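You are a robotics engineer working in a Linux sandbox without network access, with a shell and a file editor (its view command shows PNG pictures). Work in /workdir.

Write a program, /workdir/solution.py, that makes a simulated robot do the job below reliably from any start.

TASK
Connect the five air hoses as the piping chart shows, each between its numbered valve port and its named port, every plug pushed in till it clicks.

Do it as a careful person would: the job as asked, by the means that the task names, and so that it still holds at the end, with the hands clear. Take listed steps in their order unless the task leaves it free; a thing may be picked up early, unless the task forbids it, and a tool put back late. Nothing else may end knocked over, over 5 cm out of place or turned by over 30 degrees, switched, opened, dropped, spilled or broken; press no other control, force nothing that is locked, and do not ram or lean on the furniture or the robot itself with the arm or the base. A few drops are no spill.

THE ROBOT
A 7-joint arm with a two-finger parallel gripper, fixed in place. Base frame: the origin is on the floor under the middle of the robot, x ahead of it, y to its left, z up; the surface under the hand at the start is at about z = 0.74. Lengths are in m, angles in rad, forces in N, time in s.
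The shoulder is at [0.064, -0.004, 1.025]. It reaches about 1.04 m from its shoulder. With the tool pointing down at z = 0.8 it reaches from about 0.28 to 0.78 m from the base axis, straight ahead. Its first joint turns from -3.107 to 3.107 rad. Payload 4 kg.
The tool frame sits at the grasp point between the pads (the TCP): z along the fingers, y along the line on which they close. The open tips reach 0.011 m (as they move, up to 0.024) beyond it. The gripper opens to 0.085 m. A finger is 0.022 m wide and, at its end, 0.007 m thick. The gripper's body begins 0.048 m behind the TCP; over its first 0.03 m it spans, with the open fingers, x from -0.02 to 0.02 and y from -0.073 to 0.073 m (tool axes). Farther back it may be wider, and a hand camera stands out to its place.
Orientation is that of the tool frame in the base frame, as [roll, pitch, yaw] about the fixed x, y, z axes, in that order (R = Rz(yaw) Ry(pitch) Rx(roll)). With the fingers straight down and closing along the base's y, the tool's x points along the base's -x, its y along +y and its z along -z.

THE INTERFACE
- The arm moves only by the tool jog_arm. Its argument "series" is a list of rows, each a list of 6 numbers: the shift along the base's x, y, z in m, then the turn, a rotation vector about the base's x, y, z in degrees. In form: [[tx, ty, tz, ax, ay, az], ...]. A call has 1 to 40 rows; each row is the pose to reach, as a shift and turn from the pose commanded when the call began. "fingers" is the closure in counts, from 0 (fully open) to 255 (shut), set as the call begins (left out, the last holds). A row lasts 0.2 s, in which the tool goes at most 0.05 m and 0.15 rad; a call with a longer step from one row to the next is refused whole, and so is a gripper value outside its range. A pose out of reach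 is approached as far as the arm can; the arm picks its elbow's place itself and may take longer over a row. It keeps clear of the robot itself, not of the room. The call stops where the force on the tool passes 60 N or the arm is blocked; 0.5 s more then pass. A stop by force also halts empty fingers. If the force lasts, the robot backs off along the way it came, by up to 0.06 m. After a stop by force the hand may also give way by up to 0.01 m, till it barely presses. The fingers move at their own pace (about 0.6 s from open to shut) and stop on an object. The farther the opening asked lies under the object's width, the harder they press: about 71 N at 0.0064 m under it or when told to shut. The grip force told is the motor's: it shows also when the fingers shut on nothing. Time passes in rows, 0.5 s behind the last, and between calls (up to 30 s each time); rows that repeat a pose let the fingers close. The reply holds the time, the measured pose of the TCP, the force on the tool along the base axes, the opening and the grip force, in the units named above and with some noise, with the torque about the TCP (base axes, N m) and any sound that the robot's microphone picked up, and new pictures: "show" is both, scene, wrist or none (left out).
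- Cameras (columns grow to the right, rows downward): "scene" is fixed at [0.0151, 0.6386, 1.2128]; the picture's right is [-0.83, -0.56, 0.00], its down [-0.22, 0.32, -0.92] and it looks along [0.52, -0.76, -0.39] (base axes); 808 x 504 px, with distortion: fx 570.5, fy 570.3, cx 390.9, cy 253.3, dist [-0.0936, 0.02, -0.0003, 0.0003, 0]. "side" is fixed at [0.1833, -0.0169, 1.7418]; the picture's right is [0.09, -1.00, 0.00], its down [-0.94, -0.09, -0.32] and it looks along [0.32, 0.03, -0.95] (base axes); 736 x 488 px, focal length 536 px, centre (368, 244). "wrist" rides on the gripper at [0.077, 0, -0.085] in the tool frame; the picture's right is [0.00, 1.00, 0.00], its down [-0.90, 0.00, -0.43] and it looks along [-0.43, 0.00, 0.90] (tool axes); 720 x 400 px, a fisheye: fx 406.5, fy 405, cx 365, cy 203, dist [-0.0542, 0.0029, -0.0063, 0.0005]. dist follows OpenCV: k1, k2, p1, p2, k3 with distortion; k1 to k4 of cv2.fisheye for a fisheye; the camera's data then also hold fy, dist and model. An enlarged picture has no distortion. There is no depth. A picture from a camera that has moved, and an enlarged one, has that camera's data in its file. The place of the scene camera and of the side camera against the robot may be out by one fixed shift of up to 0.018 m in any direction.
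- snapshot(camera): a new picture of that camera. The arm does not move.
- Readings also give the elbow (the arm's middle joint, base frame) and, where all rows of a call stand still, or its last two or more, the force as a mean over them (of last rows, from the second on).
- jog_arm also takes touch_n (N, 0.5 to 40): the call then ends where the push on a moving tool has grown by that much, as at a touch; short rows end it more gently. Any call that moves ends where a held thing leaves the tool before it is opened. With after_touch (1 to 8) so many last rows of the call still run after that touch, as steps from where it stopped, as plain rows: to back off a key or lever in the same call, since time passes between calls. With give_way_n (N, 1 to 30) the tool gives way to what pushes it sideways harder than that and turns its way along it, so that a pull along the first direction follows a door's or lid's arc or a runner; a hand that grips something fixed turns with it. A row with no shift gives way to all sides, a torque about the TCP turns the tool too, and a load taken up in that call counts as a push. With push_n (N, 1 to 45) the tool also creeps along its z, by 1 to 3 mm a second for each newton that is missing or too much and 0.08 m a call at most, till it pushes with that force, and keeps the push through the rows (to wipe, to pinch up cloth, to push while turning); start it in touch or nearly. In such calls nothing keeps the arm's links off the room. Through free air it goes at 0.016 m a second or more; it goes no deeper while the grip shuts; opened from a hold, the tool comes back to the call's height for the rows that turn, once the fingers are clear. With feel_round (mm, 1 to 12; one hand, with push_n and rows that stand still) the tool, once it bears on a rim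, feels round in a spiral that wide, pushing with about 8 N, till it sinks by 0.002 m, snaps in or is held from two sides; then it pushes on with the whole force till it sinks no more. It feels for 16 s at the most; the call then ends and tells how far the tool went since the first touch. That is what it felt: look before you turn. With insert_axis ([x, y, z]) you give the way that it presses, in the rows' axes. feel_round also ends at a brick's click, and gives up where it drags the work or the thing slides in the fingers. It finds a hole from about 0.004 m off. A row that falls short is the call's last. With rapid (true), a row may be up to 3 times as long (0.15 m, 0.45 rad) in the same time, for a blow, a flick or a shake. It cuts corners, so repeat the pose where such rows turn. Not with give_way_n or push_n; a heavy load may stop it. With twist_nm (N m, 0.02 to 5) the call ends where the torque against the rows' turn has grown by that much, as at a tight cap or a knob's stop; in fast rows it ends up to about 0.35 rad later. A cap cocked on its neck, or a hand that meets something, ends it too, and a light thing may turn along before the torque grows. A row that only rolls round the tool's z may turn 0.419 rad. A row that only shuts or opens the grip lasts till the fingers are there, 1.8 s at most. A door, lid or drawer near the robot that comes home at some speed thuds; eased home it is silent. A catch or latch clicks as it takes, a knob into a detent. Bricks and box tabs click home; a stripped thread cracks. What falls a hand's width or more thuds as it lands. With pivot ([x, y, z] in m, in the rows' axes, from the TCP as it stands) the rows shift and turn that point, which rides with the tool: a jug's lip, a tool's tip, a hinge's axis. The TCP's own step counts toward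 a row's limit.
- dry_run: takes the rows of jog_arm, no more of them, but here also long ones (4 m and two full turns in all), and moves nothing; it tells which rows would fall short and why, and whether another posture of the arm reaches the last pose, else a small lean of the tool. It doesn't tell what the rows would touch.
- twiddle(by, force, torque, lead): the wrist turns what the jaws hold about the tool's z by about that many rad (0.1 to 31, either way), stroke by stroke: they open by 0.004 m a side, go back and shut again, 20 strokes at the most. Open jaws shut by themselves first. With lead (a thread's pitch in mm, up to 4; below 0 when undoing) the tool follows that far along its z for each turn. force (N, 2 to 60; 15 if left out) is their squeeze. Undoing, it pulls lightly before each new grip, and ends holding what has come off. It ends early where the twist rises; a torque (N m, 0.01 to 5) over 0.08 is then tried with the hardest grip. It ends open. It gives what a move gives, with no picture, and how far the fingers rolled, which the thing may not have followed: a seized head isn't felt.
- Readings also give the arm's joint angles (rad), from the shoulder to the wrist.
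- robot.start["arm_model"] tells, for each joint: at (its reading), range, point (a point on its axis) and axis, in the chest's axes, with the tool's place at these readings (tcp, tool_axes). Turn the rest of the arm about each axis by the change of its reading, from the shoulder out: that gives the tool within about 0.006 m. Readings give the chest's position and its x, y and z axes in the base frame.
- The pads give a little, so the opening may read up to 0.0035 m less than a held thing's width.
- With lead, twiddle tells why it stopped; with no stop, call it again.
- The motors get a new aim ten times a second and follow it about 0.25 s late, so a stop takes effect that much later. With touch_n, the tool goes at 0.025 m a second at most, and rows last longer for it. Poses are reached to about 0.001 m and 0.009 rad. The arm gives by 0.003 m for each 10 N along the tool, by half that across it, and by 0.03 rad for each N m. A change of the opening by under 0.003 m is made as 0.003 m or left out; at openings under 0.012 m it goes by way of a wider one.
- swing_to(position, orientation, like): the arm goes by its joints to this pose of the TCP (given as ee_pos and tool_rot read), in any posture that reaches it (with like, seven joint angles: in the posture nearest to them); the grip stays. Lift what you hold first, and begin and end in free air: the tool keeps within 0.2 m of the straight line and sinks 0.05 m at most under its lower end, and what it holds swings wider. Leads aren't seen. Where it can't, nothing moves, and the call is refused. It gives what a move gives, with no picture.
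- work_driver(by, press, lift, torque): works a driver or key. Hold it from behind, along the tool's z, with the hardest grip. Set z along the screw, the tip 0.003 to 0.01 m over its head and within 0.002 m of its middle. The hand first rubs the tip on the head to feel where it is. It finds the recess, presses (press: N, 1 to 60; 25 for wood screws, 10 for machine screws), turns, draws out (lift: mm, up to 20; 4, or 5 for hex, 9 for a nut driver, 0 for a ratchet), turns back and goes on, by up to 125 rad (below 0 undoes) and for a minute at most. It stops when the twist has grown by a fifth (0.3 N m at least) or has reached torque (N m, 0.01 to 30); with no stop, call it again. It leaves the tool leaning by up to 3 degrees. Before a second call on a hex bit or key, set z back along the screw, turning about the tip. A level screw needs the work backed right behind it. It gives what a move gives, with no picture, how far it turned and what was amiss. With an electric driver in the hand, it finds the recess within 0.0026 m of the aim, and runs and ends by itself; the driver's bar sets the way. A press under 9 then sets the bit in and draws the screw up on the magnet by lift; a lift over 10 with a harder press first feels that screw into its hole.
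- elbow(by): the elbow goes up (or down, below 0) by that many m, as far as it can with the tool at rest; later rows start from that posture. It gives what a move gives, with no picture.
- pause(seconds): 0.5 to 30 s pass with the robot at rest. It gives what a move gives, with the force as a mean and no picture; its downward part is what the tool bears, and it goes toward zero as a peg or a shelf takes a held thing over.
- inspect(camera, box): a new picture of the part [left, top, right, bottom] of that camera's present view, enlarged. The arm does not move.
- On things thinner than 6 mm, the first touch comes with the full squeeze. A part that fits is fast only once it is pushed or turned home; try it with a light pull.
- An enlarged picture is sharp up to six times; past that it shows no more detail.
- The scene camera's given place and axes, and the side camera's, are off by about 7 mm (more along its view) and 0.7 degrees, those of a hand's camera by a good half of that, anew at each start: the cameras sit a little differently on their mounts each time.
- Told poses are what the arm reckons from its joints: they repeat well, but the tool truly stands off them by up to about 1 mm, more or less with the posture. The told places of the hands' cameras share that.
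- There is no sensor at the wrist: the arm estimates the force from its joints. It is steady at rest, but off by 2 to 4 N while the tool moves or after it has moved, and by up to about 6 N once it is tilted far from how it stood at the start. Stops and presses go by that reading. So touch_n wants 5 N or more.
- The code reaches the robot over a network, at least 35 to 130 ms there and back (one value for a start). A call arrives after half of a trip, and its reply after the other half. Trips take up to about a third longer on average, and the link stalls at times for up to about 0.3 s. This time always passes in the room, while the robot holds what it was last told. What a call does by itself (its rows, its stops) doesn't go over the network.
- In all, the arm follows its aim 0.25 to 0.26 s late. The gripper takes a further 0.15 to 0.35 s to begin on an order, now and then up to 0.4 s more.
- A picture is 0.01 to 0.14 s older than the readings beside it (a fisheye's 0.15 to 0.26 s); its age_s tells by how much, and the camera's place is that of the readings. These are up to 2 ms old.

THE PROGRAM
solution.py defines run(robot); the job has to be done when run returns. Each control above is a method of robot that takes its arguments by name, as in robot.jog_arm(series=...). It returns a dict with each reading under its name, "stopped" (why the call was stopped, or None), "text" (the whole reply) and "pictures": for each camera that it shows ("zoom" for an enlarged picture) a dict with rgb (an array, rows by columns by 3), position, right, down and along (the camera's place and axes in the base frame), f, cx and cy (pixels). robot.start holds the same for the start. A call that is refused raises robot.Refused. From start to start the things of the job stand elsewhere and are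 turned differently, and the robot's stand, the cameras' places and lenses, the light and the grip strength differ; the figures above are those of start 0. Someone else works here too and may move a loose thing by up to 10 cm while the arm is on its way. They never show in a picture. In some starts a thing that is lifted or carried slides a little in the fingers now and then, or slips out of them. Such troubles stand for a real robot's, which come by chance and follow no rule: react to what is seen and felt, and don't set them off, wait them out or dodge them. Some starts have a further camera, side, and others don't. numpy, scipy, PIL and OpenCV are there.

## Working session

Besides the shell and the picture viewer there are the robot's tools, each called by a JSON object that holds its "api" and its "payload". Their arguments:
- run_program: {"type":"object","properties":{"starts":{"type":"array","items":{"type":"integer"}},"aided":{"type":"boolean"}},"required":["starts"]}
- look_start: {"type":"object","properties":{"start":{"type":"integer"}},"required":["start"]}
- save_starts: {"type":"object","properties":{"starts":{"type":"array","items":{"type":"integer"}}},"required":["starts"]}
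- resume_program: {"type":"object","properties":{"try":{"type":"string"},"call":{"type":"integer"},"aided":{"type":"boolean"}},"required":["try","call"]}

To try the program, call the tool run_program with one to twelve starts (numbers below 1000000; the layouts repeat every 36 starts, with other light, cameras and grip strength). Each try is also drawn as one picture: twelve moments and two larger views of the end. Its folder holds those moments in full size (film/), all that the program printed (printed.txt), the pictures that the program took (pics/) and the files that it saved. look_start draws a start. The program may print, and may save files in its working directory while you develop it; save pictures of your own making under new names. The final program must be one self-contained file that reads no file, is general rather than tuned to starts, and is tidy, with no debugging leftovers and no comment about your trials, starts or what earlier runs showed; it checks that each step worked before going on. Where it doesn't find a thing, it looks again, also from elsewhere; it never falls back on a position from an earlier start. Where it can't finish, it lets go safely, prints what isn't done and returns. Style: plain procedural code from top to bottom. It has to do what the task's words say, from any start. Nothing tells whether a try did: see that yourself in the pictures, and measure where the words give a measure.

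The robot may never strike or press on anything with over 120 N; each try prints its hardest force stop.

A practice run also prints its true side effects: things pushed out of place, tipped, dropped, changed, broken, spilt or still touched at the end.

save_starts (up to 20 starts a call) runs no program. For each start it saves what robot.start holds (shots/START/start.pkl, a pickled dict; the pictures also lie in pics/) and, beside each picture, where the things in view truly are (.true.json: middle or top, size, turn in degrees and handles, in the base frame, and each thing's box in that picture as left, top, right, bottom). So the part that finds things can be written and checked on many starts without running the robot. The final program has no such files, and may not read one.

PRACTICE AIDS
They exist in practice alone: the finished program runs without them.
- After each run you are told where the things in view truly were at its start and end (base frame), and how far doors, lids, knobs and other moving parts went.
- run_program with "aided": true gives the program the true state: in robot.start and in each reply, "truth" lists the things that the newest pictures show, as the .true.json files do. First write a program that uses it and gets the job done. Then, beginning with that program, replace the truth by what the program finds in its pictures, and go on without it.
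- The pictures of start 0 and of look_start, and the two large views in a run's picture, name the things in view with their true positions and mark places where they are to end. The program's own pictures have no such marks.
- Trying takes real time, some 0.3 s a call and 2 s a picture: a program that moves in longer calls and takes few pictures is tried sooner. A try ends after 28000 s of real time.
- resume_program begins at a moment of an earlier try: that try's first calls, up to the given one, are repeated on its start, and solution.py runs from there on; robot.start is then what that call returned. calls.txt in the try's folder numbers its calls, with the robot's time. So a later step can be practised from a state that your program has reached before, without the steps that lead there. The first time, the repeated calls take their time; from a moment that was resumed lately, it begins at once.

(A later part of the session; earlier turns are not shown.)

```bash
cd /workdir && sed -n 880,1270p solution.py
```

```text
        moved = [port for _, port in places if port is not None]
        loose = [plugs[other] for other, port in places if port is None and colour != plug["colour"]]
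        earlier = [port for port in job["chart"][colour] if port in job["connected"]]
        cost = 0.8 * bool(loose and moved + earlier)
        if loose and crossing[plug["colour"], colour]:
            cost += 6 * max(-0.05 - plug["middle"][0], 0) * sum(other["middle"][0] > -0.11 for other in loose)
        if not moved:
            return cost + hindrance(plug, hose_points({colour: hoses[colour]}, plug), 0)
        ends = [end_of(*place) for place in places] + [end_of(None, port) for port in earlier]
        course = hose_points({colour: hose_course(*ends[0], *ends[-1])}, plug)
        return cost + hindrance(plug, course, 0.025) + sum(crowding(plug, job["ports"][port]) for port in moved)

    @functools.cache
    def way_cost(index, port, places):
        plug, side = plugs[index], job["ports"][port][1]
        cost = 4 * (side - plug["middle"][1])**2
        for other, other_port in places:
            if other != index:
                forward = heading(plug["yaw"]) + heading(plugs[other]["yaw"])
                on_left = np.sign(np.cross(forward, plug["middle"] - plugs[other]["middle"])[2])
                cost += np.interp(on_left * (side - end_of(other, other_port)[0][1]), [-0.02, 0.04], [4, 0])
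        return cost

    @functools.cache
    def cheapest(state):
        places = {colour: tuple((i, port) for i, port in enumerate(state) if plugs[i]["colour"] == colour) for colour in COLOURS}
        options = []
        for index, plug in enumerate(plugs):
            if state[index] is None:
                cost = sum(hose_cost(index, colour, places[colour]) for colour in COLOURS)
                if set(state) == {None}:
                    cost += 0.3 * cost + 0.7 * plug["failures"] + np.interp(plug["score"], [1.2, 1.38], [4, 0])
                for port in set(free_ports(job, plug["colour"])) - set(state):
                    rest = cheapest(state[:index] + (port,) + state[index + 1:])[0]
                    options.append((cost + way_cost(index, port, places[plug["colour"]]) + rest, index, port))
        return min(options, default=(0, None, None))

    _, index, port = cheapest((None,) * len(plugs))
    return plugs[index], port


def roomy_shift(job, plug, hoses):
    """A shift along the table to where a plug has more room, by choice backwards and through no other hose.

    It may spring forward again, and should then not lie under the plugs in the ports.
    """
    own = hoses[plug["colour"]]
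    points = np.r_[other_hoses(hoses, plug), own[own[:, 2] > TABLE_Z + 0.02]]
    anchors = [job["ports"][port] for port in job["chart"][plug["colour"]] if port in job["connected"]]
    options = []
    for distance, turn in itertools.product((0.04, 0.06, 0.08, 0.1, 0.13), np.arange(16) * np.pi / 8):
        shift = distance * heading(plug["yaw"] + turn)
        x, y, _ = middle = plug["middle"] + shift
        outside = max(x + 0.085, -0.14 - x, abs(y) - 0.42, 0, *(np.linalg.norm(middle - anchor) - 0.3 for anchor in anchors))
        along, across, _ = Rotation.from_euler("z", -yaw_of(shift)).apply(points - plug["middle"]).T
        blocked = ((along > 0.025) & (along < distance + 0.015) & (np.abs(across) < 0.006)).sum() > 5
        sprung = dict(plug, middle=plug["middle"] + shift * LEFT, yaw=0)
        cost = 1.5 * blocked + 0.7 * hindrance(dict(plug, middle=middle), points, 0.015)
        cost += 0.5 * len(anchors) * sum(crowding(sprung, job["ports"][port]) for port in job["connected"])
        cost += 200 * outside + 0.4 * np.cos(turn) + 6 * distance + 10 * abs(shift[1])
        options.append((cost + 0.3 * (1 + plug["failures"]) * job["dice"].random(), shift))
    return min(options, key=lambda option: option[0])[1]


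# ---------------------------------------------------------------- handling a plug

CARRY_HEIGHT = TABLE_Z + 0.085
STANDOFF = 0.018
GRIP_COST_LIMITS = (2.8, 2.8, 0, 2.8, 6, 0)  # by the number of failures at the same place
MOST_ROUNDS = 36


def holds_plug(job):
    return abs(job["width"] - 2 * PLUG_RADIUS) < 0.003


def within_yaw(yaw):
    return np.clip(yaw, -MOST_YAW, MOST_YAW)


def look_closely(job, plug):
    """Hovers over a plug and measures it anew. Gives None if it isn't there."""
    middle, yaw = plug["middle"], plug["yaw"]
    spread = np.array([0.003, 0.003, 0.002, 0.15, 0.07, 0.08])
    hover = np.array([min(middle[0], -0.06), middle[1], max(middle[2] + 0.08, TABLE_Z + 0.115)])
    move(job, hover + 0.04 * UP, tool_rotation(within_yaw(yaw), 0.2), opening=FULL_OPENING)
    fits = []
    for turn, lean in ((0, 0.2), (0.6 if yaw < 0 else -0.6, 0)):
        move(job, hover, tool_rotation(within_yaw(yaw + turn), lean))
        view = enlarge(job, middle, 70)
        for start, widening in ((yaw, 1), (yaw, 2.5), (yaw + np.pi, 1.5)):
            fits.append((*fit_plug(view, middle, Rotation.from_euler("z", start), widening * spread), view["origin"]))
            if fits[-1][2] > 0.45:
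                break
        if fits[-1][2] > 0.45:
            break
    middle, rotation, score, eye = max(fits, key=lambda fit: fit[2])
    if score < 0.34:
        return None
    rise = max(middle[2] - 0.0025, TABLE_Z + PLUG_RADIUS) - middle[2]
    axis = rotation.apply(AHEAD)
    return dict(plug, middle=middle + (middle - eye) * rise / (middle - eye)[2], yaw=yaw_of(axis), pitch=np.arcsin(axis[2]))


def grasp(job, grip):
    """Comes down to a grip by its way in and shuts the fingers, unless something is in the way."""
    position, rotation, fingers = grip["position"], grip["rotation"], grip["rotation"].apply(UP)
    entry = position + grip["slide"]
    above = entry + grip["side"] - 0.07 * fingers
    move(job, above + 0.04 * UP, rotation, opening=grip["opening"])
    move(job, above, rotation)
    stops = [entry + grip["side"] - SWEEP_RISE * fingers]
    if grip["side"].any():
        stops.append(entry - SWEEP_RISE * fingers)
    if grip["slide"].any():
        stops += [entry + 0.0015 * UP, position + 0.0015 * UP]
    if not all(move(job, stop, rotation, step=0.005, touch_n=10) for stop in stops):
        return False
    if not move(job, position, rotation, step=0.005, touch_n=8):
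        if np.linalg.norm(job["position"] - position) > 0.005:
            return False
        move(job, job["position"] + 0.001 * UP)
    set_fingers(job, 0)
    return True


def let_go(job, opening):
    """Opens the fingers and draws them out along their length, then up. Slackens a hose that hangs on them."""
    set_fingers(job, opening)
    start = job["position"]
    for _ in range(4):
        drawn = start - max(CARRY_HEIGHT + 0.025 - start[2], 0.02) * job["rotation"].apply(UP)
        for place in (drawn, drawn + 0.08 * UP):
            move(job, place, step=0.01, touch_n=10)
            if job["reply"]["stopped"]:
                break
        else:
            return
        start = np.r_[start[:2] + 0.025 * unit(job["force"][:2] + 1e-6), start[2] + 0.01]
        move(job, start, step=0.01, touch_n=20)


def draw_out(job, plug, hoses):
    """Draws a plug that can't be taken to a better place, and turns it towards the ports."""
    grip = best_drag_grip(job, plug, hoses)
    if grip["cost"] > 9:
        return
    yaw = within_yaw(grip["yaw"] + np.clip(plug["yaw"], -0.6, 0.6) - plug["yaw"])
    rotation = tool_rotation(yaw, min(grip["lean"], 0.2))
    if grasp(job, grip) and HOSE_RADIUS < job["width"] < 3 * PLUG_RADIUS:
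        start = job["position"] + 0.004 * UP
        end = plug["middle"] + roomy_shift(job, plug, hoses)
        end += Rotation.from_euler("z", yaw - grip["yaw"]).apply(grip["middle"] - plug["middle"])
        end += (rotation * grip["rotation"].inv()).apply(start - grip["middle"]) + 0.045 * max(grip["lean"] - 0.2, 0) * UP
        for place, turned in ((start + min(-0.05 - plug["middle"][0], 0) * AHEAD, None), (end, rotation)):
            move(job, place, turned, step=0.005, touch_n=7)
            if job["reply"]["stopped"]:
                move(job, job["position"] + 0.3 * (start - job["position"]), step=0.005, touch_n=15)
                break
    let_go(job, 0.024)


def held_middle(job, held):
    return job["position"] + job["rotation"].apply(held["middle"])


def place_held(job, held, middle, roll=0.0, **options):
    """Moves the held plug to this place, level and facing the ports."""
    rotation = Rotation.from_euler("x", roll) * tool_rotation(0, held["lean"])
    return move(job, middle - rotation.apply(held["middle"]), rotation, **options)


def is_under_hose(plug, hoses):
    """Whether another hose crosses low over a plug's stem, so that it would be lifted along."""
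    along, across, above = Rotation.from_euler("z", -plug["yaw"]).apply(other_hoses(hoses, plug) - plug["middle"]).T
    over_stem = (along > 0.008) & (along < PLUG_TIP + 0.004) & (np.abs(across) < 0.006)
    return (over_stem & (above > 0.004) & (above < 0.033)).sum() > 30


def lift(job, held, plug, hoses):
    """Draws the held plug out from under the collars, the plugs in them and other hoses, and lifts it over them all."""
    middle = held_middle(job, held)
    covered = any(abs(job["ports"][port][1] - middle[1]) < 0.03 for port in job["connected"])
    back = -0.035 * is_under_hose(plug, hoses) * heading(plug["yaw"])
    back[0] = min((-0.04 if covered else -0.012) - PLUG_TIP - middle[0], back[0])
    return (move(job, job["position"] + back + 0.005 * UP * (middle[2] < HANGING_HEIGHT), step=0.01)
            and move(job, job["position"] + (CARRY_HEIGHT - middle[2]) * UP, step=0.02, touch_n=12))


def measure_held(job, held, view):
    """The held plug's middle in the tool's frame and the tool's lean against it, as the picture shows them, or None."""
    expected = job["rotation"] * tool_rotation(0, held["lean"]).inv()
    for spread, least in (([0.003, 0.001, 0.002, 0.03, 0.08, 0.02], 0.48), ([0.007, 0.001, 0.004, 0.1, 0.25, 0.04], 0.42)):
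        middle, rotation, score = fit_plug(view, held_middle(job, held), expected, np.array(spread))
        if score > least:
            axis = (job["rotation"].inv() * rotation).apply(AHEAD)
            return {"middle": job["rotation"].inv().apply(middle - job["position"]), "lean": np.arctan2(axis[2], -axis[0])}
    return None


def fit_to_push(held):
    """Whether the plug sits in the fingers so that the hand stays clear of the fixture."""
    corner = tool_rotation(0, held["lean"]).apply([-FINGER_HALF_WIDTH, 0, FINGER_REACH] - held["middle"])
    return corner[0] < PLUG_HALF_BODY + 0.003 and -0.05 < held["lean"] < 0.75


def strongest_roll(job, held, middle, most):
    """The roll about the plug's axis at which the wrist's weak joints share the push best."""
    strains = {}
    for roll in most * np.array([0, 0.5, 1, -0.5, -1]):
        if place_held(job, held, middle, roll):
            bend, spin = job["reply"]["joint angles"][5:]
            strains[roll] = max(abs(np.cos(spin)), abs(np.sin(spin) * np.sin(bend)), 0.5) + 0.05 * abs(roll)
    return min(strains, key=strains.get, default=0)


def line_up(job, held, port, roll):
    """Brings the plug before its port and measures both. Gives the plug's pose in the hand and the mouth, or None."""
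    mouth = job["ports"][port]
    for _ in range(4):
        place_held(job, held, mouth - (PLUG_TIP + STANDOFF) * AHEAD, roll, step=0.015)
        if not holds_plug(job):
            return None
        view = enlarge(job, held_middle(job, held) + 0.015 * AHEAD, 80)
        before, held = held, measure_held(job, held, view)
        if held is None or not fit_to_push(held):
            return None
        bore = find_bore(view, job["ports"][port], 0.005, least=0.6)
        mouth = mouth if bore is None else bore
        steady = abs(held["lean"] - before["lean"]) < 0.05 and np.linalg.norm(held["middle"] - before["middle"]) < 0.005
        if steady and bore is not None:
            break
    return held, mouth


def heard_click(reply):
    return any(sound in str(reply.get("heard")) for sound in ("snap", "click"))


def push_home(job, held, mouth, roll):
    """Pushes the lined-up plug in till it clicks, and takes the load off. Tells whether it clicked.

    The arm gives under the push, so each step also rights the tool and yields to what presses from the side.
    """
    for gap in (0.007, 0.003):
        place_held(job, held, mouth - (PLUG_TIP + gap) * AHEAD, roll, step=0.004)
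    start, upright, rest = job["position"], job["rotation"], job["force"]
    fingers = upright.apply(UP)
    step, sent, pushes = np.r_[0.002 * AHEAD, 0, 0, 0], np.zeros(6), [0] * 3
    for _ in range(30):
        before = job["position"]
        rows = np.outer([0.5, 1, 1, 1], step)
        reply = jog(job, rows[:, :3], rows[:, 3:])
        sent += step
        load, depth = job["force"] - rest, held_middle(job, held)[0] + PLUG_TIP
        pushes.append(-load[0])
        clicked = depth > 0.01 and heard_click(reply)
        stalled = pushes[-1] > 22 and pushes[-1] < pushes[-4] + 2
        jammed = pushes[-1] > 20 and not 0.009 < depth < 0.019
        if clicked or stalled or jammed or reply["stopped"] or np.linalg.norm(job["force"]) > 54:
            break
        lag = (step[0] - job["position"][0] + before[0]) * (depth > 0.004)
        aside = np.clip(0.00015 * (load - np.clip(load, -2, 2)), -0.0008, 0.0008) - lag * np.tan(held["lean"]) * fingers
        advance = 0.002 if depth < 0.006 or pushes[-1] > 42 else 0.003
        step = np.r_[advance, aside[1:], 0.7 * (upright * job["rotation"].inv()).as_rotvec()]
    if not reply["stopped"]:
        rows = np.outer([0.3, 0.6, 0.9, 1, 1], np.r_[job["position"] - start + 0.0005 * AHEAD, 0, 0, 0] - sent)
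        reply = jog(job, rows[:, :3], rows[:, 3:])
    return clicked or (depth > 0.01 and heard_click(reply))


def insert(job, held, port):
    """Carries the held plug to its port and pushes it in, with a stronger posture after a push in vain."""
    before_port = job["ports"][port] - (PLUG_TIP + STANDOFF + 0.005) * AHEAD
    if not place_held(job, held, np.r_[before_port[:2], CARRY_HEIGHT], step=0.025, touch_n=14):
        return False
    for most_roll in (0, 0.4, 0.6):
        roll = strongest_roll(job, held, before_port, most_roll) if most_roll else 0
        lined_up = line_up(job, held, port, roll)
        if lined_up is None:
            return False
        held, mouth = lined_up
        if push_home(job, held, mouth, roll):
            return True
        place_held(job, held, mouth - (PLUG_TIP + STANDOFF) * AHEAD, roll, step=0.004)
    return False


def set_down(job, held, plug, hoses):
    """Lays the held plug on the table where it has room."""
    middle = held_middle(job, held)
    place = np.r_[middle[:2], TABLE_Z + PLUG_RADIUS + 0.002]
    place += roomy_shift(job, dict(plug, middle=place, yaw=0), hoses)
    place_held(job, held, np.r_[middle[0] - 0.01, middle[1], CARRY_HEIGHT], step=0.02)
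    place_held(job, held, np.r_[place[:2], CARRY_HEIGHT], step=0.02)
    place_held(job, held, place, step=0.005, touch_n=8)


def connect(job, plug, hoses, port):
    """Takes a plug to its port, or else draws it to where it can be taken. Tells whether it is in."""
    measured = look_closely(job, plug)
    if measured is None and not plug["failures"]:
        return False
    plug = measured or plug
    grip = best_plug_grip(job, plug, hoses)
    limit = GRIP_COST_LIMITS[plug["failures"] % len(GRIP_COST_LIMITS)]
    if measured is None or abs(plug["yaw"]) > MOST_YAW or grip["cost"] > limit:
        draw_out(job, plug, hoses)
        return False
    inserted = False
    if grasp(job, grip) and holds_plug(job):
        held = {"middle": job["rotation"].inv().apply(plug["middle"] - job["position"]) * [1, 0, 1],
                "lean": grip["lean"] - plug["pitch"]}
        inserted = lift(job, held, plug, hoses) and insert(job, held, port)
        if not inserted and holds_plug(job):
            set_down(job, held, plug, hoses)
    let_go(job, 0.028)
    return inserted


def is_seated(job, port):
    """Whether a look from above shows a plug fully home in this port."""
    middle = job["ports"][port] - PLUG_HALF_BODY * AHEAD
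    spread = np.array([0.004, 0.0007, 0.0005, 0.4, 0.02, 0.02])
    for yaw, lean in ((0, 0.1), (0.5, 0.2), (-0.5, 0.2)):
        move(job, middle + 0.11 * UP - 0.035 * AHEAD, tool_rotation(yaw, lean), opening=FULL_OPENING)
        found, _, score = fit_plug(enlarge(job, middle, 60), middle, Rotation.identity(), spread)
        if score > 0.35 and found[0] > middle[0] - 0.002:
            return True
    return False


# ---------------------------------------------------------------- the job

def study_fixture(job):
    """Finds the ports and reads the chart, looking again from elsewhere where that fails. Tells whether it worked."""
    if not (find_bench(job) or find_bench(job)):
        return False
    for nudge in (0, 0.03, -0.04):
        job["ports"], pictures = find_ports(job, nudge)
        if job["ports"] is None:
            continue
        labels = [label_patches([view_of(job, picture) for picture in pictures], mouth) for mouth in job["ports"]]
        for side, lean in ((0, 0.66), (0.06, 0.76), (-0.06, 0.56)):
            picture = picture_from(job, np.array([-0.15, side + nudge, TABLE_Z + 0.41]), 0, lean)
            job["chart"] = read_chart(view_of(job, picture), labels)
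            if job["chart"]:
                return True
    return False


def connect_hoses(job):
    """Connects plug after plug until all are seen to be home, or nothing more can be done."""
    failed = []
    for _ in range(MOST_ROUNDS):
        plugs, hoses = survey(job)
        for plug in plugs:
            plug["failures"] = sum(np.linalg.norm(plug["middle"] - place) < 0.015 for place in failed)
        if not plugs:
            return
        if not in_working_posture(job):
            take_working_posture(job)
        plug, port = next_step(job, plugs, hoses)
        if connect(job, plug, hoses, port):
            job["connected"].append(port)
        else:
            failed.append(plug["middle"])
        if len(job["connected"]) == len(job["ports"]):
            job["connected"] = [port for port in sorted(job["connected"]) if is_seated(job, port)]
            if len(job["connected"]) == len(job["ports"]):
                return


def run(robot):
    job = {"robot": robot, "origin": np.zeros(3), "turn": Rotation.identity(), "mount": np.zeros(6),
           "chart": None, "connected": [], "dice": np.random.default_rng(0)}
    take_readings(job, robot.start)
    try:
        take_working_posture(job)
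        if study_fixture(job):
            connect_hoses(job)
    except robot.Refused as refusal:
        print("The robot refused a move:", refusal)
        let_go(job, 0.028)
    move(job, job["position"] * [1, 1, 0] + (TABLE_Z + 0.3) * UP)
    if job["chart"] is None:
        print("Not done: no hose is connected, for the ports or the chart could not be made out.")
        return
    open_ends = [f"{colour} hose at its {kind} port" for colour, ports in job["chart"].items()
                 for kind, port in zip(("valve", "named"), ports) if port not in job["connected"]]
    print("Not done: " + ", ".join(open_ends) if open_ends else "All five hoses are connected.")
```

```bash
cd /workdir && sed -n 542,566p solution.py && sed -n 158,170p solution.py && ls runs/021_start1033/pics | grep png | tr '\n' ' ' | cut -c1-2500; echo; cat runs/021_start1033/pics/$(ls runs/021_start1033/pics | grep zoom.json | sed -n 14p); echo; sed -n 30,90p runs/021_start1033/calls.txt | tr '\n' ';'
```

```text
def free_ports(job, colour):
    return [port for port in job["chart"][colour] if port not in job["connected"]]


def look_over(job, nudge):
    """Pictures from above the hoses; nudge shifts the places from which they are taken."""
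    places = [(-0.32, 0.32, 0.12), (-0.12, 0.17, -0.28), (-0.32, 0, 0.12), (-0.12, -0.17, -0.28), (-0.32, -0.32, 0.12)]
    if job["position"][1] < 0:
        places.reverse()
    return [view_of(job, picture_from(job, np.array([x + nudge[0], y + nudge[1], TABLE_Z + 0.43]), 0, lean, opening=FULL_OPENING))
            for x, y, lean in places]


def survey(job):
    """The loose plugs and the hoses. While a plug is missing it looks again from elsewhere, also for half hidden ones."""
    best = None
    for nudge, least in (((0, 0), 0.55), ((-0.1, 0.03), 0.44), ((0.03, -0.06), 0.4), ((-0.04, 0.1), 0.3)):
        found = loose_plugs(job, look_over(job, nudge), least)
        best = found if best is None or len(found[0]) > len(best[0]) else best
        missing = len(job["ports"]) - len(job["connected"]) - len(best[0])
        if not missing or (best[0] and any(nudge)):
            break
    return best


    jog(job, np.zeros((4, 3)), opening=opening)


def picture_from(job, camera, yaw, lean, **options):
    """Takes the hand's camera to a place and gives its picture."""
    rotation = tool_rotation(yaw, lean)
    move(job, camera - rotation.apply(CAMERA_IN_TOOL), rotation, show="wrist", **options)
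    return job["reply"]["pictures"]["wrist"]


def picture_of(job, target, yaw, lean, distance):
    return picture_from(job, target - distance * tool_rotation(yaw, lean).apply(CAMERA_VIEW_IN_TOOL), yaw, lean)

000_scene.png 000_side.png 000_wrist.png 003_wrist.png 004_wrist.png 005_wrist.png 007_wrist.png 008_wrist.png 009_wrist.png 011_wrist.png 012_wrist.png 013_wrist.png 015_wrist.png 016_wrist.png 017_wrist.png 019_wrist.png 021_wrist.png 022_wrist.png 024_wrist.png 025_wrist.png 030_zoom.png 043_zoom.png 065_wrist.png 066_wrist.png 067_wrist.png 069_wrist.png 070_wrist.png 074_zoom.png 086_zoom.png 109_wrist.png 110_wrist.png 112_wrist.png 113_wrist.png 114_wrist.png 118_zoom.png 129_zoom.png 149_wrist.png 151_wrist.png 152_wrist.png 153_wrist.png 154_wrist.png 158_zoom.png 169_zoom.png 189_wrist.png 190_wrist.png 191_wrist.png 192_wrist.png 193_wrist.png 197_zoom.png 208_zoom.png 228_wrist.png 229_wrist.png 230_wrist.png 231_wrist.png 232_wrist.png 236_zoom.png 248_zoom.png 266_wrist.png 267_wrist.png 268_wrist.png 269_wrist.png 270_wrist.png 274_zoom.png 284_zoom.png 305_wrist.png 307_wrist.png 308_wrist.png 309_wrist.png 310_wrist.png 313_zoom.png 324_zoom.png 342_wrist.png 343_wrist.png 344_wrist.png 345_wrist.png 346_wrist.png 349_zoom.png 361_zoom.png 378_wrist.png 379_wrist.png 380_wrist.png 381_wrist.png 382_wrist.png 386_zoom.png 396_zoom.png 417_zoom.png 419_zoom.png 421_zoom.png 423_zoom.png 425_zoom.png 427_zoom.png 429_zoom.png 431_zoom.png 434_zoom.png 436_zoom.png 

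{"position": [0.5482, 0.1734, 0.868], "right": [-0.7044, 0.7098, -0.0039], "down": [0.5192, 0.519, 0.679], "along": [0.4839, 0.4763, -0.7342], "f": 1579.9, "cx": 369.0, "cy": -144.8, "age_s": 0.193}
30 98.6 s jog_arm;31 98.6 s inspect;32 102.1 s jog_arm;33 103.5 s jog_arm;34 104.8 s jog_arm;35 106.2 s jog_arm;36 107.5 s jog_arm;37 108.9 s jog_arm;38 110.2 s jog_arm;39 111.6 s jog_arm;40 112.9 s jog_arm;41 114.3 s jog_arm;42 115.7 s jog_arm;43 117.0 s jog_arm;44 118.6 s jog_arm;45 120.3 s jog_arm;46 123.0 s jog_arm;47 127.5 s jog_arm;48 131.1 s jog_arm;49 133.2 s jog_arm;50 136.1 s jog_arm;51 138.6 s jog_arm;52 141.3 s jog_arm;53 153.2 s jog_arm;54 154.6 s jog_arm;55 154.6 s inspect;56 158.2 s jog_arm;57 159.5 s jog_arm;58 163.7 s jog_arm;59 165.8 s jog_arm;60 167.6 s jog_arm;61 168.7 s jog_arm;62 172.8 s jog_arm;63 177.8 s jog_arm;64 179.6 s jog_arm;65 179.6 s inspect;66 183.1 s jog_arm;67 184.4 s jog_arm;68 185.8 s jog_arm;69 187.2 s jog_arm;70 188.5 s jog_arm;71 189.9 s jog_arm;72 191.2 s jog_arm;73 192.6 s jog_arm;74 193.9 s jog_arm;75 195.3 s jog_arm;76 196.7 s jog_arm;77 198.0 s jog_arm;78 199.4 s jog_arm;79 200.7 s jog_arm;80 202.1 s jog_arm;81 203.7 s jog_arm;82 205.5 s jog_arm;83 208.2 s jog_arm;84 212.6 s jog_arm;85 215.6 s jog_arm;86 218.2 s jog_arm;87 221.2 s jog_arm;88 224.1 s jog_arm;89 226.8 s jog_arm;90 233.7 s jog_arm;
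```

```bash
cd /workdir && python - <<'E'
import glob,os,re
extra=0
for d in sorted(glob.glob('runs/019_*')+glob.glob('runs/020_*')+glob.glob('runs/021_*')):
    kinds=''.join(os.path.basename(f).split('_')[1][0] for f in sorted(glob.glob(d+'/pics/*.png'),key=lambda f:int(os.path.basename(f).split('_')[0])))
    rounds=[len(z) for z in re.findall('w+(z+)',kinds)]
    rounds[-1]-=10
    extra+=len(rounds)>10
    print(d[-4:],len(rounds),'rounds; close-ups per round',''.join(str(min(r,9)) for r in rounds),'|',open(d+'/printed.txt').read().strip())
print('tries with more than ten rounds:',extra)
E
md5sum solution.py runs/021_start1043/solution.py runs/019_start1008/solution.py; grep -n "open(\|pickle\|truth\|\.save\|imwrite" solution.py
```

```text
1008 11 rounds; close-ups per round 22322222222 | All five hoses are connected.
1009 10 rounds; close-ups per round 2222523222 | All five hoses are connected.
1010 10 rounds; close-ups per round 2222223222 | All five hoses are connected.
1011 11 rounds; close-ups per round 22222232212 | All five hoses are connected.
1012 10 rounds; close-ups per round 2222222222 | All five hoses are connected.
1013 10 rounds; close-ups per round 2222322222 | All five hoses are connected.
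1014 10 rounds; close-ups per round 2222222222 | All five hoses are connected.
1015 10 rounds; close-ups per round 2222322222 | All five hoses are connected.
1016 12 rounds; close-ups per round 323222211323 | All five hoses are connected.
1017 11 rounds; close-ups per round 22222221222 | All five hoses are connected.
1018 10 rounds; close-ups per round 2222222222 | All five hoses are connected.
1019 10 rounds; close-ups per round 2222222222 | All five hoses are connected.
1020 11 rounds; close-ups per round 22253122222 | All five hoses are connected.
1021 12 rounds; close-ups per round 222222222112 | All five hoses are connected.
1022 10 rounds; close-ups per round 2323222222 | All five hoses are connected.
1023 11 rounds; close-ups per round 22322232132 | All five hoses are connected.
1024 13 rounds; close-ups per round 1222222232212 | All five hoses are connected.
1025 10 rounds; close-ups per round 2232222222 | All five hoses are connected.
1026 10 rounds; close-ups per round 2222222322 | All five hoses are connected.
1027 10 rounds; close-ups per round 2332222222 | All five hoses are connected.
1028 14 rounds; close-ups per round 22222122321212 | All five hoses are connected.
1029 10 rounds; close-ups per round 2222223222 | All five hoses are connected.
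1030 11 rounds; close-ups per round 22222222212 | All five hoses are connected.
1031 10 rounds; close-ups per round 3222232332 | All five hoses are connected.
1032 11 rounds; close-ups per round 22232222222 | All five hoses are connected.
1033 10 rounds; close-ups per round 2222222222 | All five hoses are connected.
1034 10 rounds; close-ups per round 2232222222 | All five hoses are connected.
1035 10 rounds; close-ups per round 2222222222 | All five hoses are connected.
1036 24 rounds; close-ups per round 232221222111121222222212 | All five hoses are connected.
1037 10 rounds; close-ups per round 2222232224 | All five hoses are connected.
1038 10 rounds; close-ups per round 2222222222 | All five hoses are connected.
1039 13 rounds; close-ups per round 2222221113324 | All five hoses are connected.
1040 10 rounds; close-ups per round 2322222222 | All five hoses are connected.
1041 11 rounds; close-ups per round 23322212232 | All five hoses are connected.
1042 10 rounds; close-ups per round 2322222222 | All five hoses are connected.
1043 10 rounds; close-ups per round 2222232242 | All five hoses are connected.
tries with more than ten rounds: 14
0d5bbde9b7af147556c73063ab217d36  solution.py
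0d5bbde9b7af147556c73063ab217d36  runs/021_start1043/solution.py
0d5bbde9b7af147556c73063ab217d36  runs/019_start1008/solution.py
```

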